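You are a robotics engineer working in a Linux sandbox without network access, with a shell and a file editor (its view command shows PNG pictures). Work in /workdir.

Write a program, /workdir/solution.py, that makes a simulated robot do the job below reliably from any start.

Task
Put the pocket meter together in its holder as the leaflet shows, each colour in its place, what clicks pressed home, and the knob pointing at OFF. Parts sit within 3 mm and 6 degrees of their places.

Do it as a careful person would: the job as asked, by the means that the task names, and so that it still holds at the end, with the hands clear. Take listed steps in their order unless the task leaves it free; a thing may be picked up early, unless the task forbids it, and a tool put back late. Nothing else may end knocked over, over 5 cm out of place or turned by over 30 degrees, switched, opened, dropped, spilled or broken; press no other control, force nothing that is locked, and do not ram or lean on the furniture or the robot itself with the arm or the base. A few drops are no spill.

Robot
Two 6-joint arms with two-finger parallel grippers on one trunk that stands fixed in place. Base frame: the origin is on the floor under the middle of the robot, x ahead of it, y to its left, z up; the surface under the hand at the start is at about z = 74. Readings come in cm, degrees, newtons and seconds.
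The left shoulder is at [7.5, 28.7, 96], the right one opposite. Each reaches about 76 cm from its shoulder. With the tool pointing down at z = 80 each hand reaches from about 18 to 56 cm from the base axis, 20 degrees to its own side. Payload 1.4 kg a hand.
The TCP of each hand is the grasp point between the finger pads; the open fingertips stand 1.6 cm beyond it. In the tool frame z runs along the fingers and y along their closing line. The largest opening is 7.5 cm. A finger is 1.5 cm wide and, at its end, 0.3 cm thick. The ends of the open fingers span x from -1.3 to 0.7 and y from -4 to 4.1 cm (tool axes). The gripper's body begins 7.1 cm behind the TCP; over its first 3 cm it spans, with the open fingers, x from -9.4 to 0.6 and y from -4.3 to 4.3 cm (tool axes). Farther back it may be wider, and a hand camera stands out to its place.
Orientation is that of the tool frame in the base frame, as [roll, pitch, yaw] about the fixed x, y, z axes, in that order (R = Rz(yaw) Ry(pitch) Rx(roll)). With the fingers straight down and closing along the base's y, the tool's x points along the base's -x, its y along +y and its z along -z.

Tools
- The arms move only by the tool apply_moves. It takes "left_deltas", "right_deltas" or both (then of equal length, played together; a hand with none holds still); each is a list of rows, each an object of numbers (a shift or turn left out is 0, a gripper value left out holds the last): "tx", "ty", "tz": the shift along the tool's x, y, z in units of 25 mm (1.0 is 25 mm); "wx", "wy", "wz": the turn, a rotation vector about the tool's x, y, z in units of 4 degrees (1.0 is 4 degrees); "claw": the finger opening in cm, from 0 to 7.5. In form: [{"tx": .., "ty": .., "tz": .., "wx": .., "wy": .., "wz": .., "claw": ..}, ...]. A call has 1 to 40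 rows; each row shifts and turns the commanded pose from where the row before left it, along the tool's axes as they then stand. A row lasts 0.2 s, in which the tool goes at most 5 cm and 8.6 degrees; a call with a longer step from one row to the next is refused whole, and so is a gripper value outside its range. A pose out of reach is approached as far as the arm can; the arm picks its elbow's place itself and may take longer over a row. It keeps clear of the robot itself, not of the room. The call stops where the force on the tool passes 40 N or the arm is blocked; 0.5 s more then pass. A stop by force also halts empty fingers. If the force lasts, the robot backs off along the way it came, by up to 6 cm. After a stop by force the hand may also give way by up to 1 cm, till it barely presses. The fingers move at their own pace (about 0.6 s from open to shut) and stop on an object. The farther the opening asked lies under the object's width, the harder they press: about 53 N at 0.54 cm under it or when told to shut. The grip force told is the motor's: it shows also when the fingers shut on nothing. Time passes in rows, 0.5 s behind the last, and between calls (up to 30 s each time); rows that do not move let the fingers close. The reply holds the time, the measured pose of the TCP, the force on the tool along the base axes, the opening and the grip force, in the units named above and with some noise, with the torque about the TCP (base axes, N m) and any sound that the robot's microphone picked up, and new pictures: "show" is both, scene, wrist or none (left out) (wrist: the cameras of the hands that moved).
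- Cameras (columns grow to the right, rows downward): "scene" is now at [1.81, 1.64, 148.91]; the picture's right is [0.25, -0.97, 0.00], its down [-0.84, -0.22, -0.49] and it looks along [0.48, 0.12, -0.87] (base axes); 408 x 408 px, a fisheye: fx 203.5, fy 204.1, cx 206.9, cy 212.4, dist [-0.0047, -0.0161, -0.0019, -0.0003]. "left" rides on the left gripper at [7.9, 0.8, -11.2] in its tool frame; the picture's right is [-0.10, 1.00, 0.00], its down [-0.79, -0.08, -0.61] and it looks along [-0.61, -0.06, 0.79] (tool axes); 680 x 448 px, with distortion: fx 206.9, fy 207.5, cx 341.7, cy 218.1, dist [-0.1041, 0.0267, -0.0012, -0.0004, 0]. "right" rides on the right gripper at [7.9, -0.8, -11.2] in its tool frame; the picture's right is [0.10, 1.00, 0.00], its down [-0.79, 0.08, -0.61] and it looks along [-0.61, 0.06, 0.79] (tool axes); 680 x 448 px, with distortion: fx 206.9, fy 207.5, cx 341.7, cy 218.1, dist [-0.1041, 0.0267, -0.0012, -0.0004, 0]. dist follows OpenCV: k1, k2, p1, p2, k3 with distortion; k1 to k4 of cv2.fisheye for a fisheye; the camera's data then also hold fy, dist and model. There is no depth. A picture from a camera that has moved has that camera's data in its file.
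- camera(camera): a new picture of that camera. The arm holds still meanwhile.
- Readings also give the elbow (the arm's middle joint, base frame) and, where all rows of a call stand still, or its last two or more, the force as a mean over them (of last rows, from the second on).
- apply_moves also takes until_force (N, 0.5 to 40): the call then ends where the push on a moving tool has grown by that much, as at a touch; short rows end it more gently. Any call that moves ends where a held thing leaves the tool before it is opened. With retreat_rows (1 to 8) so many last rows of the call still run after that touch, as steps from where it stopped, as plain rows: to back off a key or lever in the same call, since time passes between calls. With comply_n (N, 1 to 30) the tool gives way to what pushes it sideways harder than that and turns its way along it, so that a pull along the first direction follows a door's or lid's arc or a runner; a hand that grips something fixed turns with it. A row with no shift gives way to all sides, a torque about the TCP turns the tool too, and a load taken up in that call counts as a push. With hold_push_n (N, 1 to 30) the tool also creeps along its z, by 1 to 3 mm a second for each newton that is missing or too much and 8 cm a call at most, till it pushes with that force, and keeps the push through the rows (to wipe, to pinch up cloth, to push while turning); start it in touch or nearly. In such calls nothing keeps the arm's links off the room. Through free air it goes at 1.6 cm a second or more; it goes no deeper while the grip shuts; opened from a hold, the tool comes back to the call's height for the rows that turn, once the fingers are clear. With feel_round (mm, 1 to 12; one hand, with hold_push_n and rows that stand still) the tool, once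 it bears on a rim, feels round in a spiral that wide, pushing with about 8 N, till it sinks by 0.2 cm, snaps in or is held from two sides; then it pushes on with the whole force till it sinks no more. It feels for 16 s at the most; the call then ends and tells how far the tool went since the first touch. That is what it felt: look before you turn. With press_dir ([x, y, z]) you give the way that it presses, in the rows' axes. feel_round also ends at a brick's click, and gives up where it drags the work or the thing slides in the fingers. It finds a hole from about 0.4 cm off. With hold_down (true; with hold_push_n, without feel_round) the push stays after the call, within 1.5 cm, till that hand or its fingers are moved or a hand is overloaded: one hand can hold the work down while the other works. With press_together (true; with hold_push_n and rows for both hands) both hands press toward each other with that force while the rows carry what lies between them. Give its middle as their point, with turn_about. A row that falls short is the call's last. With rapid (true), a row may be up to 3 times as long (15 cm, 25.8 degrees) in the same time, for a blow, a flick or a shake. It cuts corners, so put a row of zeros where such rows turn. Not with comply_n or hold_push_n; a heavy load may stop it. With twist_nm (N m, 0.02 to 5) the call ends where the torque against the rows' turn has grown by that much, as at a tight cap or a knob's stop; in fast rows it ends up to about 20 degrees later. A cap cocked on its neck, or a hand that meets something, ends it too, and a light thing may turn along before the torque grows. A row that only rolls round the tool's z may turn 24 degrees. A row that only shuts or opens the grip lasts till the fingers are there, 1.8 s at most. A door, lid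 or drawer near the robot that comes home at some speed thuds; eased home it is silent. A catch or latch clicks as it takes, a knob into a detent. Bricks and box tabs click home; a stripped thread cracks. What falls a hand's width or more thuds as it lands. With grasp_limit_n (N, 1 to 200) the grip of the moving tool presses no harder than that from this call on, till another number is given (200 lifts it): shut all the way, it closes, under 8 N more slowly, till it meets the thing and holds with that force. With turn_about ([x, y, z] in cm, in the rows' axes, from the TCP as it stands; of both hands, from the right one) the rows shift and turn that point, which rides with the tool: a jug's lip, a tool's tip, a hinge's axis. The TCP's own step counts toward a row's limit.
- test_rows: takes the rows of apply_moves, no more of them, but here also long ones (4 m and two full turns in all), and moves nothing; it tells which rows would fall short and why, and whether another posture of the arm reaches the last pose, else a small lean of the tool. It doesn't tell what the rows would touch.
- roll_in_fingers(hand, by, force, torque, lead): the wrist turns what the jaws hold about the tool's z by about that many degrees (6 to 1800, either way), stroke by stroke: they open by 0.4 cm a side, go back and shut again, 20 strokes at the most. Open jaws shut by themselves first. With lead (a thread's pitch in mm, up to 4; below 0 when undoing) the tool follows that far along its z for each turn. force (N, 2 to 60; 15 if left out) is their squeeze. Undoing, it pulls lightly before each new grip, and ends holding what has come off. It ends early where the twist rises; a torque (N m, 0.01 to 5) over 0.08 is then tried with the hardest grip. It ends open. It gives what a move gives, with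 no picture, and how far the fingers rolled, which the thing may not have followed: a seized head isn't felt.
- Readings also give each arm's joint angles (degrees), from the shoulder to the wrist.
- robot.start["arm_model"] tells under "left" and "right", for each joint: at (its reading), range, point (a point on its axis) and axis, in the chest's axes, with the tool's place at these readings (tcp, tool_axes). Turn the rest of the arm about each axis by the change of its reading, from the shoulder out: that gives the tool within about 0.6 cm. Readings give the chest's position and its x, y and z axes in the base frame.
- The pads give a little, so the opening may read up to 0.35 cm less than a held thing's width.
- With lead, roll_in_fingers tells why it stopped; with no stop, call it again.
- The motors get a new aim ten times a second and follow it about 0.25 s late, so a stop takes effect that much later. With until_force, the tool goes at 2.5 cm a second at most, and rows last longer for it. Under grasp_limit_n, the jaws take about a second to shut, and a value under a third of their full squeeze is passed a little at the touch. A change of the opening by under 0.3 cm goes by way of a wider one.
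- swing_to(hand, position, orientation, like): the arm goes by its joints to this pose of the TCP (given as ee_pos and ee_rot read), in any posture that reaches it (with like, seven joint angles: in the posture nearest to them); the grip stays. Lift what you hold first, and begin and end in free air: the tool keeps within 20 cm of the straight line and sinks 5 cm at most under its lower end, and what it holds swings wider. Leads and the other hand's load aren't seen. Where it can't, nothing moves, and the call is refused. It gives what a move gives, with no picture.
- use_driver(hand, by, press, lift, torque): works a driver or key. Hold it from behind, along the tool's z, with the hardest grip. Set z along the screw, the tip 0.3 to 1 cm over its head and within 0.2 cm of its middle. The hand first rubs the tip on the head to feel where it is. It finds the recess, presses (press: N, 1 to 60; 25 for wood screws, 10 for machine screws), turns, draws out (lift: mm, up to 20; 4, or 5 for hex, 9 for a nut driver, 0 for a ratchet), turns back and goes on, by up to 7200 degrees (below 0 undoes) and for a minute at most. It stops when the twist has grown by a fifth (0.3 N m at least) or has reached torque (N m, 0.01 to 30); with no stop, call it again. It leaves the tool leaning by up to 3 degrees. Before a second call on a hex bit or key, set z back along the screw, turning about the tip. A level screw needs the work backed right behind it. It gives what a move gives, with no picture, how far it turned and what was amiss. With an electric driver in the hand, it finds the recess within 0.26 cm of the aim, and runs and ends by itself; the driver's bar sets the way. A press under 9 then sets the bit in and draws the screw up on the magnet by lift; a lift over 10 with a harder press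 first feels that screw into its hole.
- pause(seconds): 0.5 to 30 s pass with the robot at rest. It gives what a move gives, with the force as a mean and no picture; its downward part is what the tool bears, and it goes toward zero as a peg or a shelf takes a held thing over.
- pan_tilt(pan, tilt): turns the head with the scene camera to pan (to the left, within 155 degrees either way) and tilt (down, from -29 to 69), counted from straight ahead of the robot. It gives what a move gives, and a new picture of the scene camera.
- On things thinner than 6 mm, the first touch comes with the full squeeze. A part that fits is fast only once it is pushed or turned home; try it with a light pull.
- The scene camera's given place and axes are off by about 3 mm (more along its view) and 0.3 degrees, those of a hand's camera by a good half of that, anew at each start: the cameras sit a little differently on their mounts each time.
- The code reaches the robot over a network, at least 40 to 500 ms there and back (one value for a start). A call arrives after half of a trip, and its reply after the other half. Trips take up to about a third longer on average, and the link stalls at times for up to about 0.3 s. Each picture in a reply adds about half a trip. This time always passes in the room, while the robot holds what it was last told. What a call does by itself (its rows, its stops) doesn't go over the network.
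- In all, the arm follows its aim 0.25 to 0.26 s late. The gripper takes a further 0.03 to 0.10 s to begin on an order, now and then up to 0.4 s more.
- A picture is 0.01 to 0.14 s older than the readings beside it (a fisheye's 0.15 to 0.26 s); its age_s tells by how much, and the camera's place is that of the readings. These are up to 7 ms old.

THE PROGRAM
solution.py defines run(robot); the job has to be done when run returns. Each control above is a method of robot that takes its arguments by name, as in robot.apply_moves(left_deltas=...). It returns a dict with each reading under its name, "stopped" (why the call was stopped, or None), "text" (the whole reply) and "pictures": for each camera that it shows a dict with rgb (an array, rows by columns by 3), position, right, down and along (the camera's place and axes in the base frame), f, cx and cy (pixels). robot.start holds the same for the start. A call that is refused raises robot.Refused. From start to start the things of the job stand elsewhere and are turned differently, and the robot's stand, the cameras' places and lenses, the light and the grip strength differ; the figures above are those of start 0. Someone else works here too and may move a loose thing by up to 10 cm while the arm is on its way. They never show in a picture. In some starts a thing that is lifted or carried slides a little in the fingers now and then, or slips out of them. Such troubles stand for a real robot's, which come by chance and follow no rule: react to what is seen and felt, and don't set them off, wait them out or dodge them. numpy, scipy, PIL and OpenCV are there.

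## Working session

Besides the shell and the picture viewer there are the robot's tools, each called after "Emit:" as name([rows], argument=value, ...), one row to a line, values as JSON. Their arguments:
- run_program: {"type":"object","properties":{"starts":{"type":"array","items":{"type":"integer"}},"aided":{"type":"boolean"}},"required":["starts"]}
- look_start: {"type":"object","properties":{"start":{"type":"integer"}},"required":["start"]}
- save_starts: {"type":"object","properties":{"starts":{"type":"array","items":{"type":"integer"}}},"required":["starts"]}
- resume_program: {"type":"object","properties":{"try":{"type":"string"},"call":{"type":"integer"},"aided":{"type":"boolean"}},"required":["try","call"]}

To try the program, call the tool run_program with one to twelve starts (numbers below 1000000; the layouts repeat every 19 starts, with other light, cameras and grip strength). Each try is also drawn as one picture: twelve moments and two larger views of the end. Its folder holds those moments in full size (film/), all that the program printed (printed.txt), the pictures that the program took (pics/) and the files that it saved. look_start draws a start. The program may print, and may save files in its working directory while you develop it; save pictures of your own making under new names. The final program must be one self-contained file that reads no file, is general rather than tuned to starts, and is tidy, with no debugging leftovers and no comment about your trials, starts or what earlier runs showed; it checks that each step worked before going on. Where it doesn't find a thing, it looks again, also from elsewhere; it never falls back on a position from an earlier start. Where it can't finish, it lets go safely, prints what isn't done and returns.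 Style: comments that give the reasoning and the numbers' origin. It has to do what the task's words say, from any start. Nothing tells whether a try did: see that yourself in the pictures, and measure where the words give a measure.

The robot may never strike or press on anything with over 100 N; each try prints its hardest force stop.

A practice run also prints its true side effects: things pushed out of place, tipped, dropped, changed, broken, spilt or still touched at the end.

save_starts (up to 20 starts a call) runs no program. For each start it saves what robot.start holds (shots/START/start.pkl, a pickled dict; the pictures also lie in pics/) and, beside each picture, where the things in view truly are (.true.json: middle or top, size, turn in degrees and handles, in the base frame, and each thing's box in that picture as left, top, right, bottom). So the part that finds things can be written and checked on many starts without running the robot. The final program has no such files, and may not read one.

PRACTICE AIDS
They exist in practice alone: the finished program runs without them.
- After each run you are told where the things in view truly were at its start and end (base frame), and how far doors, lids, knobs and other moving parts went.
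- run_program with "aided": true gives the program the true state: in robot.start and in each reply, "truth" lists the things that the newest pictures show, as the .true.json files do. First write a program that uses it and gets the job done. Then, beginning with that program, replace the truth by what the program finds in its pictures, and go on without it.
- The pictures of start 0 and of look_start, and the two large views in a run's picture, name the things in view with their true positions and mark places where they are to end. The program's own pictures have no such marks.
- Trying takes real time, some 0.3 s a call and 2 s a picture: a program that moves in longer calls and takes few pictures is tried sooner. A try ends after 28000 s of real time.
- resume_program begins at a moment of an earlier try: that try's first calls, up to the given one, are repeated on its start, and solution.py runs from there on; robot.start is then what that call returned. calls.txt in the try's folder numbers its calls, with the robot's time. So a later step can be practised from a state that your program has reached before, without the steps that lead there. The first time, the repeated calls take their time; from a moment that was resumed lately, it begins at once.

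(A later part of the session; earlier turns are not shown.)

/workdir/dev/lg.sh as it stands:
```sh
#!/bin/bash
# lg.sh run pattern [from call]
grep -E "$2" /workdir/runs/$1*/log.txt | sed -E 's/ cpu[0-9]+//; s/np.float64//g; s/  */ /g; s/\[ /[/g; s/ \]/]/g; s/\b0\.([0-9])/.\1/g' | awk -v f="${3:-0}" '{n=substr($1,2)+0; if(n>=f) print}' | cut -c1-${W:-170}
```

```bash
cd /workdir && cat src/doc.txt src/a_head.py src/g_plan.py
```

```text
"""Puts the pocket meter together in its holder.

Every thing on the table has a small model of convex solids. The scene camera finds the holder and
the parts boards; the hand cameras find the parts, by matching the models' colours and edges. Each
such picture also shows where the hand truly is, which the motors' readings miss by several degrees.

Part by part, in the leaflet's order, the program chooses an arm and a grip that suit both the place
where the part lies and its seat, takes the part, measures it in the fingers, lines it up, lowers it
and presses until it clicks. When a step fails, it starts anew from wherever the part then is.
"""
import contextlib
import copy
import itertools
import re

import cv2
import numpy as np
from scipy.linalg import block_diag
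from scipy.ndimage import gaussian_filter1d
from scipy.spatial import ConvexHull
from scipy.spatial.transform import Rotation


# ---------------------------------------------------------------- poses (4 x 4; cm and degrees)

def pose(xyz=(0, 0, 0), turn=(0, 0, 0)):
    """A pose from a shift and a rotation vector."""
    T = np.eye(4)
    T[:3, :3] = cv2.Rodrigues(np.radians(np.asarray(turn, float)))[0]
    T[:3, 3] = xyz
    return T


def flat(x, y, z, yaw=0.0):
    return pose((x, y, z), (0, 0, yaw))


def inv(T):
    out = np.eye(4)
    out[:3, :3] = T[:3, :3].T
    out[:3, 3] = -T[:3, :3].T @ T[:3, 3]
    return out


def apply(T, points):
    return np.asarray(points, float) @ T[:3, :3].T + T[:3, 3]


def rotvec(R):
    return np.degrees(Rotation.from_matrix(R[:3, :3]).as_rotvec())


def gap(T, ref):
    """How T lies from ref: shift and rotation vector, both along the common frame's axes."""
    return np.r_[T[:3, 3] - ref[:3, 3], rotvec(T[:3, :3] @ ref[:3, :3].T)]


def nudge(T, step):
    """The inverse of gap: T shifted, and turned about its own origin."""
    out = pose(T[:3, 3] + step[:3], step[3:])
    out[:3, :3] = out[:3, :3] @ T[:3, :3]
    return out


def yaw_of(T):
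    return np.degrees(np.arctan2(T[1, 0] - T[0, 1], T[0, 0] + T[1, 1]))


def tilt_of(T):
    return np.degrees(np.arccos(np.clip(T[2, 2], -1, 1)))


def wrap(angle, period=360.0):
    return (angle + period / 2) % period - period / 2


def norm(v):
    return float(np.linalg.norm(v))


# ---------------------------------------------------------------- where each part belongs, and how it is held

NO_CATCH, LIGHT, STIFF = 0, 12, 22      # N; light catches take at 3 to 7, stiff ones at up to 17


class Part:
    """base, seat: the thing that it goes on, and where on that
    entry: how far above its seat it first meets something that it must fit
    point, depth: its spot between the pads, and how far the fingertips reach below that
    widths: its width for each yaw of the hand that has faces to grip
    catch: how hard it may be pressed to make it click
    shifts: how far along its faces the fingers may be set
    snag: up to what height it may hang inside its seat, on a rib, a spring or an end stop"""

    def __init__(self, base, seat, entry, point, depth, widths, catch, shifts=(0,), snag=0.0):
        self.base, self.seat, self.entry, self.catch = base, pose(seat), entry, catch
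        self.point, self.depth, self.widths, self.shifts = point, depth, widths, shifts
        # It is on the rim if it stays higher than `mouth` under a push, or than `brim` under a touch.
        self.mouth = snag or entry * (0.4 if catch else 0.8)
        self.brim = self.mouth + 0.15 * bool(snag)

    def tool(self, yaw, lean, shift):
        """The tool's pose in the part's frame. The more it leans, the nearer the part lies to the
        fingertips' lower corner, so that the pads still cover it."""
        x = 0.008 * lean
        drop = (0.6 - abs(x)) * abs(np.sin(np.radians(lean)))
        z = FINGER[0, 0] - (self.depth - drop) / np.cos(np.radians(lean))
        return flat(*self.point, yaw) @ hand((shift, 0, 0), 0, lean) @ pose((-x, 0, -z))


def both_ways(wide, long):
    return {0: wide, 90: long, 180: wide, 270: long}


def all_round(diameter):
    return dict.fromkeys(range(0, 360, 15), diameter)


# In the leaflet's order, with its colours and sides.
PARTS = {
    'battery': Part('holder', (-3.0, 0, 0.81), 2.25, (0, 0, 1.25), 0.55, both_ways(4.9, 2.62), STIFF, snag=1.8),
    'board': Part('holder', (0, 0, 2.62), 0.45, (0.6, 0, 0.7), 0.4, all_round(0.68), NO_CATCH),
    'white fuse': Part('board', (-3.39, 1.3, 0.56), 0.45, (0, 0, 0.31), 0.27, both_ways(0.6, 3.2), STIFF, (0, -0.07, -0.14), snag=0.52),
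    'orange fuse': Part('board', (-3.39, -1.3, 0.56), 0.45, (0, 0, 0.31), 0.27, both_ways(0.6, 3.2), STIFF, (0, -0.07, -0.14), snag=0.52),
    'white button': Part('board', (6.6, 1.3, 1.0), 0.56, (0, 0, 0.85), 0.45, all_round(1.08), LIGHT),
    'black button': Part('board', (6.6, -1.3, 1.0), 0.56, (0, 0, 0.85), 0.45, all_round(1.08), LIGHT),
    'rotor': Part('board', (0.6, 0, 0.18), 0.95, (0, 0, 0.97), 0.42, all_round(1.55), NO_CATCH),
    'display': Part('board', (4.2, 0, 0.16), 0.35, (0, 0, 0.95), 0.35, both_ways(4.4, 2.4), NO_CATCH),
    'front shell': Part('holder', (0, 0, 2.8), 0.85, (0, 0, 1.2), 0.6, {0: 6.0, 180: 6.0}, STIFF),
    'knob': Part('front shell', (0.58, 0, 1.15), 0.65, (0, 0, 1.7), 0.42, both_ways(0.9, 2.8), LIGHT),
    'black collar': Part('front shell', (-6.6, 1.3, 1.8), 0.62, (0, 0, 0.65), 0.35, all_round(1.56), LIGHT),
    'red collar': Part('front shell', (-6.6, -1.3, 1.8), 0.62, (0, 0, 0.65), 0.35, all_round(1.56), LIGHT),
}
LEANS = (-24, -18, -12, -6, 0, 8, 16, 24, 30, 36, 41)
TRAVEL = TABLE + 7.5        # the finished meter, the tallest thing in the way, stands 6.1 high
RELAY_COST = 12             # what setting a part down on the way counts for, against cramped grips
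MARGINS, MARGIN_COSTS = (0, 0.08, 0.16, 0.24, 0.32), (np.inf, 20, 8, 3, 1, 0)
# The fingers look 1.2 cm wide at their rounded ends, but touch things as if they were 1.4.
FINGER_POINTS = np.array([(x, y, z) for a, b, count in ((0, 1, 14), (1, 2, 8))
                          for z, x0, x1, y0, y1 in np.linspace(FINGER[a], FINGER[b], count)
                          for x in np.linspace(x0 - 0.08, x1 + 0.1, 9) for y in (y0, y1)])
# Edges of the gripper's body, the camera and the wrist.
HAND_POINTS = np.array([(x, s * y, z) for s in np.linspace(-1, 1, 5) for x, y, z in
                        ((-9.4, 5.0, -6.5), (0.9, 5.0, -6.5), (-9.4, 6.5, -12), (10.5, 3.0, -9.5), (-9.4, 4.5, -22))])


def symmetries(name):
    return range(0, 360, 15 if name in ROUND else 180 if name in TWO_WAY else 360)


def seat_of(bench, name):
    """Where a part belongs, turned as nearly as it may be to how it lies now."""
    seat = bench[PARTS[name].base].T @ PARTS[name].seat
    turn = yaw_of(inv(seat) @ bench[name].T)
    return seat @ flat(0, 0, 0, turn - wrap(turn, symmetries(name).step))


def apart(thing, seat):
    """How far a thing's farthest point lies beside or above its seat; below it, the fault is the picture's."""
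    off = apply(thing.T, thing.shape.points) - apply(seat, thing.shape.points)
    return np.linalg.norm(np.maximum(off, (-np.inf, -np.inf, 0)), axis=1).max()


def unseated(bench, name):
    """Whether a part has left its seat; on the rim, one of its edges lies over 4 mm too high."""
    return name in PARTS and apart(bench[name], seat_of(bench, name)) > 0.35


def entered(bench, name):
    """Whether a part that clicks lies past the rim of its seat, so that it only wants pressing."""
    off = gap(inv(seat_of(bench, name)) @ bench[name].T, np.eye(4))
    # A fuse stays in a clip by the length of its cap; once out of it, it slopes by 18 degrees.
    along, slant = (0.55, 13) if name in FUSES else (0.35, 20)
    return PARTS[name].catch > 0 and norm(off[:2] / (along, 0.35)) < 1 and off[2] < PARTS[name].brim and norm(off[3:]) < slant


def aloft(T, bodies):
    """The tool's pose raised so that hand and load clear all on the table."""
    return raised(T, max(0, TRAVEL - min(apply(T @ own, shape.points)[:, 2].min() for shape, own in bodies)))


def relief(bodies, xs, ys):
    """Heights above the table over a grid."""
    points = np.stack(np.meshgrid(xs, ys, [0], indexing='ij'), -1).reshape(-1, 3)
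    return np.maximum(heights(bodies, points) - TABLE, -9).reshape(len(xs), len(ys))


def round_patch(radius):
    return cv2.getStructuringElement(cv2.MORPH_ELLIPSE, (2 * round(radius) + 1,) * 2)


class Site:
    """A pose of a part, and what it costs to have a hand on it there. The surroundings are kept
    as heights along the part's own upright, since that is the way the fingers come and go."""
    CELL, HALF = 0.08, 80

    def __init__(self, bench, name, T, entry=0.0, seat=False):
        self.name, self.part, self.T, self.entry, self.seat = name, PARTS[name], T, entry, seat
        self.bench, self.strains, self.squeezes, self.shunned = bench, {}, {}, []
        level = flat(0, 0, TABLE) @ inv(T)
        steps = self.CELL * np.arange(-self.HALF, self.HALF + 1)
        top = relief([(thing.shape, level @ thing.T) for thing in bench.things.values() if thing.name != name], steps, steps)
        # The fingertips may touch what the part lies on; from all else they keep a margin.
        self.reliefs = [cv2.dilate(np.where(top > 0.1, top + min(margin, 0.1), top - 0.1), round_patch(margin / self.CELL))
                        for margin in MARGINS]

    def cost(self, arm, grip, *widths):
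        """For a grip (yaw, lean, shift), with the fingers at each of some openings."""
        if (arm, grip) not in self.strains:
            self.strains[arm, grip] = self.strain(arm, self.part.tool(*grip)) + 8 * self.shunned.count(grip[:2])
        if np.isinf(self.strains[arm, grip]):
            return np.inf
        for width in widths:
            if (grip, width) not in self.squeezes:
                self.squeezes[grip, width] = self.squeeze(self.part.tool(*grip), width)
        return self.strains[arm, grip] + max(self.squeezes[grip, width] for width in widths)

    def squeeze(self, H, width):
        points = apply(H, np.vstack([(FINGER_POINTS + (0, width / 2, 0)) * (1, side, 1) for side in SIDES]))
        i, j = (points[:, :2] / self.CELL + self.HALF).round().astype(int).clip(0, 2 * self.HALF).T
        return MARGIN_COSTS[sum((points[:, 2] > top[i, j]).all() for top in self.reliefs)]

    def strain(self, arm, H):
        """An arm likes room to its joints' limits, a bent elbow and a straight wrist. For a hard
        press its command goes some 2 cm down and back, and there it needs room as well."""
        T = self.T @ H
        room = arm.room(T)
        if room < 3:
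            return np.inf
        room = min(room, arm.room(aloft(T, [(SHAPES[self.name], inv(H))])) + 2)
        if room < 3 or self.bench.clearance(apply(T, HAND_POINTS)) < 1.0:
            return np.inf
        q = arm.joints(T)
        hemmed = self.seat and self.part.catch == STIFF and arm.room(pose((-2, 0, -2)) @ T) < 0
        return (8 * hemmed + (max(0, 14 - room) / 4) ** 2 + (max(0, 65 - q[2]) / 15) ** 2
                + (q[5] / 70) ** 2 + ((q[4] - 90) / 25) ** 2)


class Plan:
    """The cheapest way for one arm to take a part at one site and to put it down at another,
    where it lies turned against them by `turns`. On the way the hand's lean changes by `tip`.
    H: the tool's pose in the part's frame; origin, goal: the part's poses before and after
    final: the goal is the part's seat; entered: it is in there already and only wants pressing"""
    final = entered = False
    setbacks = 0

    def __init__(self, arms, source, target, turns=(0, 0), tip=0, yaws=None):
        part, self.cost, self.source, self.target, self.origin = source.part, np.inf, source, target, source.T
        for arm, lean, shift in itertools.product(arms, LEANS, part.shifts):
            # At about 12 degrees of lean the wrist stands right over the fingertips.
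            own = ((lean - 12) / 12) ** 2 + 3 * abs(shift)
            for yaw in yaws or part.widths:
                grip, width = ((yaw + turns[0]) % 360, lean, shift), part.widths[yaw]
                taking, spare = min((price + source.cost(arm, grip, width, width + spare), spare)
                                    for spare, price in ((1.0, 0), (0.7, 1), (0.4, 4)))
                if own + taking >= self.cost:
                    continue
                putting, spin = min((target.cost(arm, ((yaw + turns[1] + spin) % 360, lean + tip, shift), width + 0.2), spin)
                                    for spin in symmetries(source.name))
                if own + taking + putting < self.cost:
                    self.cost, self.arm, self.H = own + taking + putting, arm, part.tool(yaw, lean, shift)
                    self.grip, self.spin = grip, flat(0, 0, 0, turns[1] + spin)
                    self.goal, self.width, self.opening = target.T @ self.spin, width, width + spare
                    self.info = (arm.side, round(self.cost, 1), 'yaw', round(yaw_of(source.T) + yaw) % 360, round(yaw_of(self.goal) + yaw) % 360, 'lean', lean, spare, shift, self.goal[:3, 3].round(1))  #DBG

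    def set_aside(self, bench):
        """Makes its goal another level spot that suits the grip as it has come to be, or else the part's old place."""
        choices = [(50, self.source, inv(self.source.T) @ self.origin)]
        for (extra, site), turn in itertools.product(resting_places(bench, self.source.name), range(0, 360, 15)):
            spin = flat(0, 0, 0, turn)
            H = spin @ inv(self.arm.grip)
            if norm(gap(site.T, self.target.T)[:2]) > 3:
                choices.append((extra + site.strain(self.arm, H) + site.squeeze(H, self.width + 0.5), site, spin))
        _, self.target, self.spin = min(choices, key=lambda choice: choice[0])
        self.final = self.entered = False
        self.goal, self.setbacks = self.target.T @ self.spin, 0


def resting_places(bench, name, count=5):
    """Free level spots on the table or the parts boards, first those that both arms reach best,
    as (extra cost, site). The knob stands best in its ring; elsewhere it balances on its stem."""
    cell = 0.25
    xs, ys = np.arange(24, 58, cell), np.arange(-22, 26, cell)
    top = relief(bodies_of([thing for thing in bench.things.values() if thing.name != name]), xs, ys)
    patch = round_patch((np.hypot(*SHAPES[name].size[:2]) / 2 + 0.7) / cell)
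    free = (cv2.dilate(top, patch) - cv2.erode(top, patch, borderValue=-9) < 0.05) & (top > -0.1) & (top < 0.9)
    spots = []
    for i, j in sorted(np.argwhere(free), key=lambda ij: np.hypot(xs[ij[0]] - 39, 0.7 * ys[ij[1]])):
        if len(spots) < count and all(np.hypot(xs[i] - x, ys[j] - y) > 5 for x, y, _ in spots):
            spots.append((xs[i], ys[j], TABLE + top[i, j]))
    places = [(10 * (name == 'knob'), Site(bench, name, pose(spot))) for spot in spots]
    in_ring = bench['mat'].T @ pose((*RING, 0.88))
    if name == 'knob' and all(norm(gap(thing.T, in_ring)[:2]) > thing.shape.radius + 1.5
                              for thing in bench.loose() if thing.name != name):
        places.append((0, Site(bench, name, in_ring, 0.68)))
    return places


def righting_plan(bench, arms, shunned):
    """A battery on its side or back is taken by its ends and set down on an edge, from where it tips
    on to its next face. It has to be rolled past its balance: by 33 degrees from a side, 57 from its back."""
    lying, shape = bench['battery'].T, SHAPES['battery']
    level = flat(*apply(lying, shape.middle), np.degrees(np.arctan2(-lying[0, 1], lying[1, 1]))) @ pose(-shape.middle)
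    source = Site(bench, 'battery', level, 0.7)
    source.shunned = shunned
    wanted = [48 * np.sign(lying[2, 0])] if tilt_of(lying) < 135 else [66, -66]
    # Where no arm can roll it, it is first carried as it lies to the middle of their reach.
    for rolls, count in ((wanted, 12), ([0], 3)):
        plan, roll = min(((Plan(arms, source, place, (0, turn), sense * roll, [yaw]), roll)
                          for _, place in resting_places(bench, 'battery', count) for turn in range(0, 360, 15)
                          for roll in rolls for yaw, sense in ((0, -1), (180, 1))), key=lambda entry: entry[0].cost)
        if np.isfinite(plan.cost):
            rolled = plan.goal @ pose(turn=(0, roll, 0)) @ inv(level) @ lying
            plan.origin, plan.H = lying, inv(lying) @ level @ plan.H
            plan.goal = raised(rolled, plan.goal[2, 3] - apply(rolled, shape.points)[:, 2].min())
            return plan
    raise Failure('no arm can turn it over')


def make_plan(bench, arms, name, shunned=()):
    """Straight to the seat if that comes easy; else to a place where the part can be taken anew.
    shunned: the (yaw, lean) of grips that have failed on it."""
    if name == 'battery' and tilt_of(bench[name].T) > 60:
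        return righting_plan(bench, arms, shunned)
    part = PARTS[name]
    source = Site(bench, name, bench[name].T, 0.7, entered(bench, name))
    source.shunned = shunned
    seat = Site(bench, name, bench[part.base].T @ part.seat, part.entry, True)
    best = Plan(arms, source, source if source.seat else seat)
    # The tilt of a part that leans is known too roughly for a seat, so it is better laid flat first.
    best.final, best.entered, least = True, source.seat, best.cost + 30 * (tilt_of(source.T) > 5)
    if least > RELAY_COST + 2 and name in ON_MAT and not best.entered:
        for extra, place in resting_places(bench, name):
            for turn in range(0, symmetries(name).step, 15):
                first = Plan(arms, source, place, (0, turn))
                if first.cost + extra + RELAY_COST < least:
                    total = first.cost + extra + RELAY_COST + Plan(arms, place, seat, (turn, 0)).cost
                    if total < least:
                        best, least = first, total
    best.total = least  #DBG
    if np.isinf(least):
        raise Failure('no arm can take it from where it lies')
    return best
```

```bash
cd /workdir && cat src/h_job.py
```

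```text
# ---------------------------------------------------------------- the job

GRIP_FORCE = 25
HOVER = 1.2                 # fingertips that have come down to this height over their grip touch nothing yet
GAP = 0.7                   # degrees of shoulder, about 5 mm, left to go while a part is lined up
LEVEL = 3                   # degrees of slope that a seated part may show
# Where to aim beside the seat, try by try, in the tool's axes: the camera is least sure along x.
SEEKING = ((0, 0), (0, 0), (0.09, 0), (-0.09, 0), (0, 0.07), (0, -0.07))


class Job:
    def __init__(self, robot):
        self.robot, self.bench = robot, Bench()
        self.arms = self.left, self.right = Arm(robot, 'left'), Arm(robot, 'right')
        self.active = self.plan = None

    # ---- getting about

    @staticmethod
    def parked(arm):
        """Out at the arm's own side, clear of the other arm and of the scene camera's view."""
        return hand((24, 48 * arm.sign, 98), 45 * arm.sign)

    def travel(self, arm, T, **options):
        """Up, across, and to a stop above T. After a move that went wrong, the robot finds the way
        across by itself, higher by the 5 cm that it may sink."""
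        over = aloft(T, arm.bodies())
        if arm.astray:
            with contextlib.suppress(Interrupted):
                arm.through([raised(aloft(arm.place(), arm.bodies()), 5)])
            arm.swing(next((raised(over, by) for by in (5, 3) if arm.room(raised(over, by)) > 0), over))
        up = aloft(arm.place(), arm.bodies())
        arm.through([up] * int(norm(gap(up, arm.place())) > 0.3) + [over], **options)

    def use(self, arm):
        if self.active not in (arm, None):
            self.travel(self.active, self.parked(self.active))
        self.active = arm
        return arm

    def view_from(self, arm, point, distance, yaws=None, leans=(10, 15, 20, 25, 30, 35, 5, 0, -5)):
        """Looks at a point on the table, or as nearly at it as the arm reaches."""
        towards = np.r_[(point - shoulder(arm.sign))[:2], 0]
        yaws = yaws or [0.5 * np.degrees(np.arctan2(towards[1], towards[0]))]
        for back, yaw, lean in itertools.product(range(0, 30, 4), yaws, leans):
            T = hand(point - back * towards / norm(towards), yaw, lean) @ pose((0, 0, -distance))
            if arm.room(T) > 8 and self.bench.clearance(apply(T, HAND_POINTS)) > 3:
                with contextlib.suppress(Interrupted, self.robot.Refused):      # wherever the hand gets to, it sees something
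                    self.travel(self.use(arm), T, claw=7.5)
                return self.bench.look(self.active)
        return None

    # ---- finding things

    def survey(self):
        bench = self.bench
        for arm in self.arms:
            arm.swing(self.parked(arm))
        for pan, tilt in ((12, 60), (12, 48), (-10, 60), (35, 60)):
            if bench.furnish(View(self.robot.pan_tilt(pan=pan, tilt=tilt)['pictures']['scene'])):
                break
        if not all(name in bench.things for name in FURNITURE):
            raise Failure('the holder or a parts board is nowhere to be seen')
        for arm, support, names in ((self.left, 'tray', ON_TRAY), (self.right, 'mat', ON_MAT)):
            middle = apply(bench[support].T, (0, 0, 1))
            # The first picture shows the holder too, and so teaches the arm where it truly is.
            self.view_from(arm, (middle + bench['holder'].T[:3, 3]) / 2, 20)
            for shift in (0, -6, 6):
                view = self.view_from(arm, middle + (shift, 0, 0), 15)
                for name in names:
                    if view and bench.trust(name) < 1.15:
                        bench.find(view, name, middle, 12.5 if support == 'mat' else 8)
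                if min(bench.trust(name) for name in names) >= 1.15:
                    break

    def search(self, name):
        """Looks for a part from above its last place, and then from above all the others."""
        bench = self.bench
        home = bench['tray' if name in ON_TRAY else 'mat'].T
        spots = [bench[name].T[:3, 3] * (1, 1, 0) + (0, 0, TABLE + 1)] if name in bench.things else []
        spots += [apply(home, (x, 0, 1)) for x in (0, -7, 7)] + [apply(bench['holder'].T, (x, 0, 1)) for x in (0, -14)]
        for spot in spots:
            view = self.view_from(self.left if spot[1] > 4 else self.right, spot, 13)
            if bench.trust(name) or view and (bench.recall(view, name) or bench.find(view, name, spot, 12)):
                return
        raise Failure('it is nowhere to be seen')

    # ---- taking a part

    def pick(self, name):
        """Takes a part up, and sets the plan for it."""
        bench, shunned = self.bench, []
        for _ in range(7):
            if not bench.trust(name):
                self.search(name)
            plan = self.plan = make_plan(bench, self.arms, name, shunned)
            planned = {thing.name: thing.T for thing in bench.loose()}
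            log('PLAN', name, plan.final, plan.info)  #DBG
            arm = self.use(plan.arm)
            self.travel(arm, bench[name].T @ plan.H, claw=plan.opening)
            with contextlib.suppress(self.robot.Refused):
                arm.swing(arm.place())
            if self.reach_for(name, plan, planned) and self.grasp(name, plan):
                return
            if self.undisturbed(name, planned):
                shunned.append(plan.grip[:2])
        raise Failure('it could not be gripped')

    def undisturbed(self, name, planned):
        """Whether the part and its neighbours still lie as they did for the plan."""
        bench = self.bench
        if not bench.trust(name):
            return False
        near = [thing for thing in bench.loose() if norm(gap(thing.T, bench[name].T)[:2]) < 6]
        return all(thing.name in planned and norm(gap(thing.T, planned[thing.name]) * (1, 1, 1, 0.05, 0.05, 0.05)) < 0.5
                   for thing in near)

    def reach_for(self, name, plan, planned):
        """Brings the open fingers down round the part."""
        bench, arm = self.bench, plan.arm
        for height, pace in ((HOVER, 2.0), (0, 0.6)):
            if not (bench.look(arm) and self.undisturbed(name, planned)):
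                return False
            arm.through([pose(height * plan.source.T[:3, 2]) @ bench[name].T @ plan.H], pace)
        T = bench[name].T @ plan.H
        log('  down', gap(arm.place(), T))  #DBG
        if gap(arm.place(), T)[2] > 0.4:        # a finger has landed on something
            return False
        arm.trim(T, np.eye(4), 0.1, 30 if name in ROUND else 2, rise=0.08)
        log('  trimmed', gap(arm.place(), T))  #DBG
        return True

    def grasp(self, name, plan):
        """Shuts the fingers, and measures the part in them while it still lies."""
        bench, arm, part = self.bench, plan.arm, PARTS[name]
        arm.snapped = False     # a part that has entered its seat may click as the fingers set it square
        arm.claw(0, grasp_limit_n=GRIP_FORCE)
        log('  shut', arm.width, plan.width, arm.reply[arm.side + '_grip_force'])  #DBG
        lying = bench[name].T
        if not plan.width - 0.3 < arm.width < plan.width + 0.2:
            arm.claw(plan.opening)
            return False
        H = plan.H
        if len(part.widths) > 4:        # a round grip leaves the part's turn as it is
            H = flat(*part.point, yaw_of(inv(lying) @ arm.place() @ inv(H))) @ inv(pose(part.point)) @ H
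        # The pads centre the part and set it square; it keeps its place along them.
        slip = gap(inv(arm.place()) @ lying @ H, np.eye(4)) * (1, 0, 1, 0, 1, 0)
        arm.held, arm.grip = bench.things.pop(name), nudge(np.eye(4), slip) @ inv(H)
        view = bench.look(arm)
        if view:
            before = arm.grip  #DBG
            along = 0.03 if name in FUSES else 0.06     # seen from its end, a fuse hardly shows its place along the pads
            arm.grip = bench.fit_load(view, arm, (along, 0.02, 0.03, 0.5, 1, 2 if name == 'board' else 0.5)).T
            log('  grip', 'slip', slip, 'fit', gap(arm.grip, before), 'dz', gap(arm.load(), lying))  #DBG
        if not plan.entered:
            arm.through([pose(1.5 * plan.source.T[:3, 2]) @ arm.place()], 0.6)
        return True

    # ---- putting it down

    def watch_load(self, plan, push=0):
        """Looks at the seat, and whether the part still lies in the fingers as it did. Gives its pose."""
        bench, arm = self.bench, plan.arm
        if arm.width < 0.25:        # half of what the thinnest part reads
            raise Dropped('the fingers are empty')
        if arm.width < plan.width - 0.3:
            plan.width = arm.width
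            plan.set_aside(bench)
            raise Interrupted('the part has turned in the fingers')
        view = bench.look(arm, push)
        if not view:
            return raised(arm.load(), 0.025 * push)
        # Weight and push slide a part up or down. Only a big one in free air shows its distance and
        # tilt as well; given that freedom, a small or half hidden one would fit in many a wrong pose.
        along, tilt = (0.02, 1) if push else (0.15, 6) if arm.held.shape.radius > 1.8 else (0.04, 1.5)
        steady = bench.fit_load(view, arm, (0.02, 0.01, 0.01, 0.2, 0.3, 0.5))
        slid = bench.fit_load(view, arm, (along, 0.02, 0.4, 0.5, tilt, 3))
        log('  load', steady.score, gap(steady.T, arm.grip), slid.score, gap(slid.T, arm.grip), 'SLID' * (slid.score > max(1.2 * steady.score, 0.45)))  #DBG
        arm.grip = (slid if slid.score > max(1.2 * steady.score, 0.45) else steady).T
        return view.T @ inv(arm.mount) @ arm.grip

    def goal(self, name, plan):
        part = PARTS[name]
        return self.bench[part.base].T @ part.seat @ plan.spin if plan.final else plan.goal

    def within_reach(self, name, plan):
        """Whether the arm still gets to the goal; a part that has turned in the fingers may forbid it."""
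        return plan.arm.room(self.goal(name, plan) @ inv(plan.arm.grip)) > -2

    def line_up(self, name, plan, offset):
        """Brings the load to where a turn of the shoulder alone takes it into the mouth of its seat.
        The seats forgive about 1 mm; the demands ease as the tries go on."""
        arm = plan.arm
        for slack in np.linspace(1, 2, 6) * (1 if plan.final else 2):
            if not self.within_reach(name, plan):
                return False
            heading = 30 if name in ROUND else np.degrees(0.04 * slack / arm.held.shape.radius)
            mouth = pose(offset) @ raised(self.goal(name, plan), plan.target.entry)
            turns, shifts = arm.turns_to(mouth, arm.grip, heading)
            if abs(turns[LIFT] - GAP - 0.1) > 0.5 or np.abs(turns[PITCH:]).max() > 1.5:
                arm.through([arm.place(arm.joints(mouth @ inv(arm.grip)) - GAP * ONLY_LIFT)], 2.0)
            elif turns[ROLL] or shifts[PITCH:].max() > 0.05 * slack:
                arm.trim(mouth, arm.grip, 0.035 * slack, heading)
            else:
                return True
            self.watch_load(plan)
        return arm.turns_to(mouth, arm.grip, 30)[1][PITCH:].max() < 0.2

    def insert(self, name, plan, offset):
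        """One try at the seat; tells whether the part went in."""
        arm, part = plan.arm, PARTS[name]
        if not self.line_up(name, plan, offset):
            return False
        goal, arm.snapped = pose(offset) @ self.goal(name, plan), False
        home = arm.sink(goal, plan.target.entry, 3 if plan.final else 1)
        log('  in', gap(arm.load(), goal), arm.reply[arm.side + '_contact_force'], arm.width, arm.snapped)  #DBG
        if not plan.final:
            return gap(arm.load(), goal)[2] < 0.35 + 0.15 * arm.held.shape.radius
        if gap(arm.load(), goal)[2] > part.brim:
            return False
        return self.press_home(name, plan, home) if part.catch else self.height(name, plan, 3) < 0.17

    def height(self, name, plan, push):
        """How high the load stands over its seat under a push; the camera sees past the arm's bending."""
        seen, goal = self.watch_load(plan, push), self.goal(name, plan)
        log('  height', gap(seen, goal)[2])  #DBG
        return min(gap(seen, goal)[2], gap(plan.arm.load(), goal)[2] + 0.12 + 0.025 * push)

    def shoves(self, name, plan):
        """Forces (down, along the meter) that free a part from a snag. The battery is rocked off a rib.
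        A fuse that was seen with one end up on its stop is held down and slid towards the other end."""
        if name == 'battery':
            return [(3, 6), (17, 1), (3, -6), (17, -1)]
        x, _, z = (inv(self.bench[PARTS[name].base].T) @ plan.source.T)[:3, 0]
        if name in FUSES and plan.entered and tilt_of(plan.source.T) > LEVEL:
            return [(down, -np.sign(x * z) * along) for force in (7, 10, 13) for down, along in ((8, force), (17, 1))]
        return []

    def press_home(self, name, plan, about):
        """Presses harder and harder till a click is heard. Gives up only if the part is on the rim or
        has slid out of its seat: a pull on one that is inside would lift what it sits on."""
        arm, part = plan.arm, PARTS[name]
        if arm.snapped:
            return True
        axis = self.bench[part.base].T[:3, 0]
        for down, along in [(7, 0), (12, 0), (17, 0)] + self.shoves(name, plan) + [(22, 0)]:
            if arm.snapped or down > part.catch:
                break
            if abs(along) > 1:
                arm.ease()
            arm.press(about, down * DOWN + along * axis)
            log(f'  press{down}', gap(arm.load(), self.goal(name, plan)), arm.reply[arm.side + '_contact_force'], arm.width, arm.snapped)  #DBG
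            # These forces bend the hand aside by up to a centimetre; any more, and the part has gone along.
            if not arm.snapped and norm(gap(arm.load(), self.goal(name, plan))[:2]) > 1.0 + 0.05 * abs(along):
                arm.ease()
                return False
            if down == 7 and not (arm.snapped or plan.entered) and self.height(name, plan, down) > part.mouth:
                return False
        arm.ease()
        return True

    def put(self, name, plan):
        """Takes the held part to its goal and leaves it there. Tells whether it got there."""
        arm = plan.arm
        if plan.entered:
            home = arm.joints(raised(arm.place(), gap(self.goal(name, plan), arm.load())[2]))
            if self.press_home(name, plan, home) or not self.withdraw(name, plan):
                self.release(name, plan)
                return True
            plan.entered = False
        self.travel(arm, self.goal(name, plan) @ inv(arm.grip))
        self.watch_load(plan)
        for x, y in SEEKING:
            if not self.within_reach(name, plan):
                break
            tool = arm.place()
            if self.insert(name, plan, (x * tool[:3, 0] + y * tool[:3, 1]) * (1, 1, 0)) or not self.withdraw(name, plan):
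                self.release(name, plan)
                return True
        return False

    def withdraw(self, name, plan):
        """Lifts the load off its seat for a new try. If what it sits on comes along, the load
        was in after all: then both go back down, and the answer is no."""
        arm, base, before = plan.arm, PARTS[name].base, self.goal(name, plan)
        lay = self.bench[base].T
        arm.through([raised(arm.place(), max(0, before[2, 3] + plan.target.entry + 0.7 - arm.load()[2, 3]))], 1.0)
        self.watch_load(plan)
        if gap(self.goal(name, plan), before)[2] < 0.25:
            return True
        log('CAME ALONG', name, gap(self.goal(name, plan), before))  #DBG
        back = nudge(arm.load(), gap(before, self.goal(name, plan)) * (1, 1, 1, 0, 0, 0))
        arm.press(arm.sink(back, 0, 3), 7 * DOWN)
        arm.ease()
        self.bench[base].T = lay
        self.watch_load(plan)
        return False

    def let_go(self, arm):
        """Enters the load as lying where the hand has it."""
        thing, thing.T = arm.held, arm.load()
        arm.held, self.bench.things[thing.name] = None, thing
        thing.spread = np.diag(np.square(LYING))
        return thing

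    def release(self, name, plan):
        """Opens as far as the neighbours allow, draws back, and looks whether the part sits."""
        bench, arm, part = self.bench, plan.arm, PARTS[name]
        H = inv(plan.target.T) @ pose(gap(self.goal(name, plan), arm.load())[:3]) @ arm.place()
        spare = next((s for s in (1.0, 0.7, 0.45) if plan.target.squeeze(H, plan.width + s) <= 3), 0.3)
        thing = self.let_go(arm)
        thing.T, thing.seated, thing.clicked = self.goal(name, plan), plan.final, arm.snapped
        if plan.final:
            thing.spread = np.diag(np.square((0.06, 0.06, 0.06, 0.5, 0.5, 1e-3 if name in ROUND else 1.5)))
        if plan.final and part.base == 'board':     # it has a millimetre of play, and a press drags it
            bench['board'].spread = bench['board'].spread + np.diag(np.square((0.05, 0.03, 0, 0, 0, 0.2)))
        arm.claw(plan.width + spare)
        arm.through([raised(arm.place(), 1.5), raised(arm.place(), 3.5)], 1.0)
        view = bench.look(arm)
        sure = arm.snapped or not part.catch
        if plan.final and name in FUSES and not sure:
            self.check_fuse(name)
        elif plan.final and view:
            self.check_seat(view, name, sure)
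        # No click: a finger may have been in the way, so it gets one more press with the freest grip.
        # Not every click is heard, though; once it has been pressed while it lay level, the picture decides.
        if not (sure or plan.entered and tilt_of(plan.source.T) <= LEVEL):
            bench[name].seated = False

    def check_seat(self, view, name, sure=True):
        """Counts a part as loose if a picture shows it better off its seat, or not at all. It has to
        show that clearly where touch said otherwise, and by 3 mm; after a click by twice that."""
        thing, seat = self.bench[name], seat_of(self.bench, name)
        home = self.bench.fit_near_hand(view, name, seat, (0.04, 0.04, 0.04, 0.3, 0.3, 1))
        seen = self.bench.fit_near_hand(view, name, thing.T, (0.1, 0.1, 0.3, 4, 4, 4))
        log('SEAT', name, self.active.snapped, home.score, home.points, gap(home.T, seat), seen.score, gap(seen.T, seat))  #DBG
        far, better = (0.6, 0.1) if thing.clicked else (0.3, 0.1) if sure else (0.2, 0.04)
        if apart(seen, seat) > far and seen.score > max(home.score + better, 0.4):
            log('NOT SEATED', name)  #DBG
            thing.T, thing.spread, thing.seated = seen.T, np.diag(np.square(LEANING)), False
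        elif home.points > 25 and home.score < (0.15 if thing.clicked else 0.25):
            log('NOT SEATED, missing', name)  #DBG
            thing.seated, thing.missed = False, True

    def check_fuse(self, name):
        """Looks at a fuse from the side. With one end up on its stop it slopes by 7.5 degrees, which
        doesn't show from its end, where the camera is while the fingers hold it."""
        bench = self.bench
        yaws = [yaw_of(bench['board'].T) + s * self.active.sign * turn for turn in (90, 75, 60, 45) for s in SIDES]
        view = self.view_from(self.active, bench[name].T[:3, 3], 6, yaws, (30, 20, 10, 0))
        thing, seat = bench[name], seat_of(bench, name)
        thing.T, thing.seated = seat, False
        if view:
            for _ in range(3):
                seen = bench.fit_near_hand(view, name, thing.T, (0.15, 0.02, 0.15, 0.01, 6, 0.5))
                thing.T, thing.spread, thing.missed = seen.T, seen.spread, seen.score < 0.4
            thing.seated = not thing.missed and tilt_of(thing.T) <= LEVEL and gap(thing.T, seat)[2] < 0.18
            log('SIDE', name, seen.points, seen.score, gap(thing.T, seat)[[0, 2, 4]], thing.seated)  #DBG

    # ---- the whole

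    def fit(self, name):
        """Gets a part home, and starts anew from wherever it is when that goes wrong."""
        for _ in range(12):
            if self.bench.seated(name):
                return
            try:
                if not self.active.held:
                    self.restore(PARTS[name].base)
                    self.pick(name)
                if not self.put(name, self.plan):
                    log('BACK', name)  #DBG
                    self.plan.set_aside(self.bench)
            except (Interrupted, self.robot.Refused) as trouble:
                log('INTERRUPTED', name, trouble)  #DBG
                if self.active.held and isinstance(trouble, Dropped):
                    self.let_go(self.active).missed = True
                elif self.active.held:
                    self.plan.setbacks += 1
                    if self.plan.setbacks == 2:     # something is in the way
                        self.plan.set_aside(self.bench)
        if not self.bench.seated(name):
            raise Failure('it would not go home')

    def restore(self, name):
        """Seats a part anew that has been knocked out of place, unless the rotor covers its handle."""
        bench = self.bench
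        if unseated(bench, name) and not (name == 'board' and bench.seated('rotor')):
            log('RESTORE', name, gap(bench[name].T, seat_of(bench, name)))  #DBG
            riders = [other for other, part in PARTS.items()
                      if part.base == name and other in bench.things and (bench.seated(other) or entered(bench, other))]
            bench[name].seated = False
            self.fit(name)
            for other in riders:
                bench[other].T = seat_of(bench, other)

    def inspect(self):
        """A last look from above at the front shell and at what sits on it, the knob's arrow included."""
        bench = self.bench
        view = self.view_from(self.active, bench['front shell'].T[:3, 3], 8)
        for name, part in PARTS.items():
            if view and 'front shell' in (name, part.base):
                self.check_seat(view, name)

    def retire(self):
        """Sets down what is still held, where it was taken, and takes the hands away."""
        arm = self.active
        with contextlib.suppress(Interrupted, self.robot.Refused):
            if arm and arm.held:
                self.travel(arm, self.plan.origin @ inv(arm.grip))
                arm.through([self.plan.origin @ inv(arm.grip)], 0.6, until_force=8)
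        with contextlib.suppress(Interrupted, self.robot.Refused):
            if arm and arm.held:
                arm.claw(arm.width + 0.6)
                self.let_go(arm)
            self.use(None)


def run(robot):
    job = Job(robot)
    step = 'looking round'
    try:
        job.survey()
        for step in PARTS:
            job.fit(step)
        job.inspect()
        for step in PARTS:
            if PARTS[step].base == 'front shell':
                job.fit(step)
    except (Failure, Interrupted, robot.Refused) as trouble:
        print(f'Stopped at {step}: {trouble}.')
    job.retire()
    missing = [name for name in PARTS if not job.bench.seated(name)]
    print('Not in place: ' + ', '.join(missing) + '.' if missing else 'The meter is together, with the knob at OFF.')
```

```bash
cd /workdir && W=220 dev/lg.sh 040_start289 '.' 230; ls runs/040_start289 runs/040_start289/film; ls runs/040_start289/pics | tail -12
```

```text
[231 368s] follow left 9 step [0. -4.59 -2.3 6.88 0. 0.] miss [0. .2 -.08 .01 .02 -0.] sag [-.05 -.38 -.06 -.1 -.03 -.04] drag [.16 .15 -.14 -.21 -.12 -.22]
[232 368s] look left doubt 2.02 score .83 off [-.03 -.04 0. .03 -.08 .02] {}
[232 368s] SEAT display False .85 188 [.01 -.02 .04 .09 -.18 .06] .87 [0. .02 .07 1.98 -.9 1.87]
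[232 368s] SNAP front_shell call 232
[232 368s] PLAN front shell True ('left', (.2), 'yaw', 2, 359, 'lean', 8, 1.0, 0, array([39.2, 13.4, 76.8]))
[233 372s] follow left 11 step [-27.82 .68 -5.3 18.75 -10.14 -23.18] miss [-.09 -.1 -.16 .02 -.07 .03] sag [-.05 -.34 -.08 -.1 -.03 -.04] drag [.16 .13 -.13 -.2 -.12 -.22]
[235 372s] look left doubt 3.78 score .82 off [-.04 -.11 .13 -.64 -.36 .02] {}
[236 375s] follow left 6 step [0. 6.1 3.09 -9.13 .48 0.] miss [0. -.12 .1 .34 -.01 .1] sag [-.07 -.36 -.11 -.1 -.04 -.03] drag [.17 .12 -.11 -.2 -.11 -.23]
[237 375s] look left doubt 2.2 score .77 off [.02 -.05 -.02 -.14 -.05 .13] {}
[238 377s] follow left 6 step [0. 1.49 .69 -1.82 0. 0.] miss [0. .09 -.04 .06 .08 .01] sag [-.07 -.39 -.09 -.03 -.05 -.03] drag [.17 .1 -.1 -.24 -.11 -.23]
[238 377s] down [.03 -.04 .04 -.18 -.11 .04]
[238 377s] trim [0. .07 0. .01 .15 0.] [0. .05 0. 0. .04 0.]
[238 377s] trimmed [.03 -.04 .04 -.18 -.11 .04]
[239 379s] shut 5.96 6.0 22.4
[240 379s] look left doubt 1.23 score .79 off [.01 -0. -0. .03 -.03 .03] {}
[240 379s] grip slip [.04 0. .04 -0. .12 0.] fit [.01 -.01 .02 .19 .05 .04] dz [0. -.03 -.02 -.26 .01 .03]
[241 381s] follow left 6 step [0. -2.04 -.75 2.78 0. 0.] miss [0. .13 -.08 -.05 -.02 .01] sag [-.07 -.37 -.1 -.02 -.05 -.03] drag [.17 .11 -.11 -.25 -.11 -.23]
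[242 384s] STOPPED stopped in row 14 (left hand): the held thing left the tool; the commanded pose is now the measured one
[242 384s] EXTRA {'stopped in row 14 (left hand)': 'the held thing left the tool; the commanded pose is now the measured one'}
[242 384s] INTERRUPTED front shell stopped in row 14 (left hand): the held thing left the tool; the commanded pose is now the measured one
[243 386s] follow left 5 step [0. -3.9 -6.16 10.02 0. 0.] miss [0. .47 .33 -.48 .03 .08] sag [-.07 -.34 -.11 -.03 -.05 -.03] drag [.17 .1 -.1 -.25 -.11 -.23]
[245 389s] follow left 5 step [.55 2.16 9.29 -9.78 -.64 -2.35] miss [-.13 .08 .1 .21 -.04 -.24] sag [0. -.27 -.25 .15 0. 0.] drag [.17 .04 -.14 -.31 -.11 -.23]
[246 389s] look left doubt 3.67 score .78 off [-.06 -.02 .11 -.17 -.26 -.02] {}
[246 389s] recall front shell .11 461 [-.02 .2 .01 .7 .26 .09]
[246 389s] tipped front shell .68 .78 5.5 [-5.38 -1.13 -0.] [40.11 19.78 76.82]
[246 389s] find front shell merit .68 score .68 371 [40.04 19.82 75.83] .73 .4 [[.68, .66], [.61, .41], [.52, .29], [.5, .33], [.42, .44]]
[247 395s] follow left 18 step [-71.56 -16.39 -2.11 28.52 -2.54 -13.14] miss [.06 -.5 .25 -.31 -.16 .17] sag [-.03 -.25 -.23 .19 -.01 -.05] drag [.16 .05 -.12 -.34 -.1 -.2]
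runs/040_start289:
calls.pkl
calls.txt
film
film.png
log.txt
pics
printed.txt
solution.py
state_battery.pkl
state_black_button.pkl
state_board.pkl
state_display.pkl
state_front_shell.pkl
state_orange_fuse.pkl
state_rotor.pkl
state_white_button.pkl
state_white_fuse.pkl

runs/040_start289/film:
00_0s.png
01_23s.png
02_47s.png
03_71s.png
04_93s.png
05_112s.png
06_146s.png
07_173s.png
08_218s.png
09_273s.png
10_322s.png
11_395s.png
266_left.json
266_left.png
269_left.json
269_left.png
272_left.json
272_left.png
274_left.json
274_left.png
278_left.json
278_left.png
284_left.json
284_left.png
```

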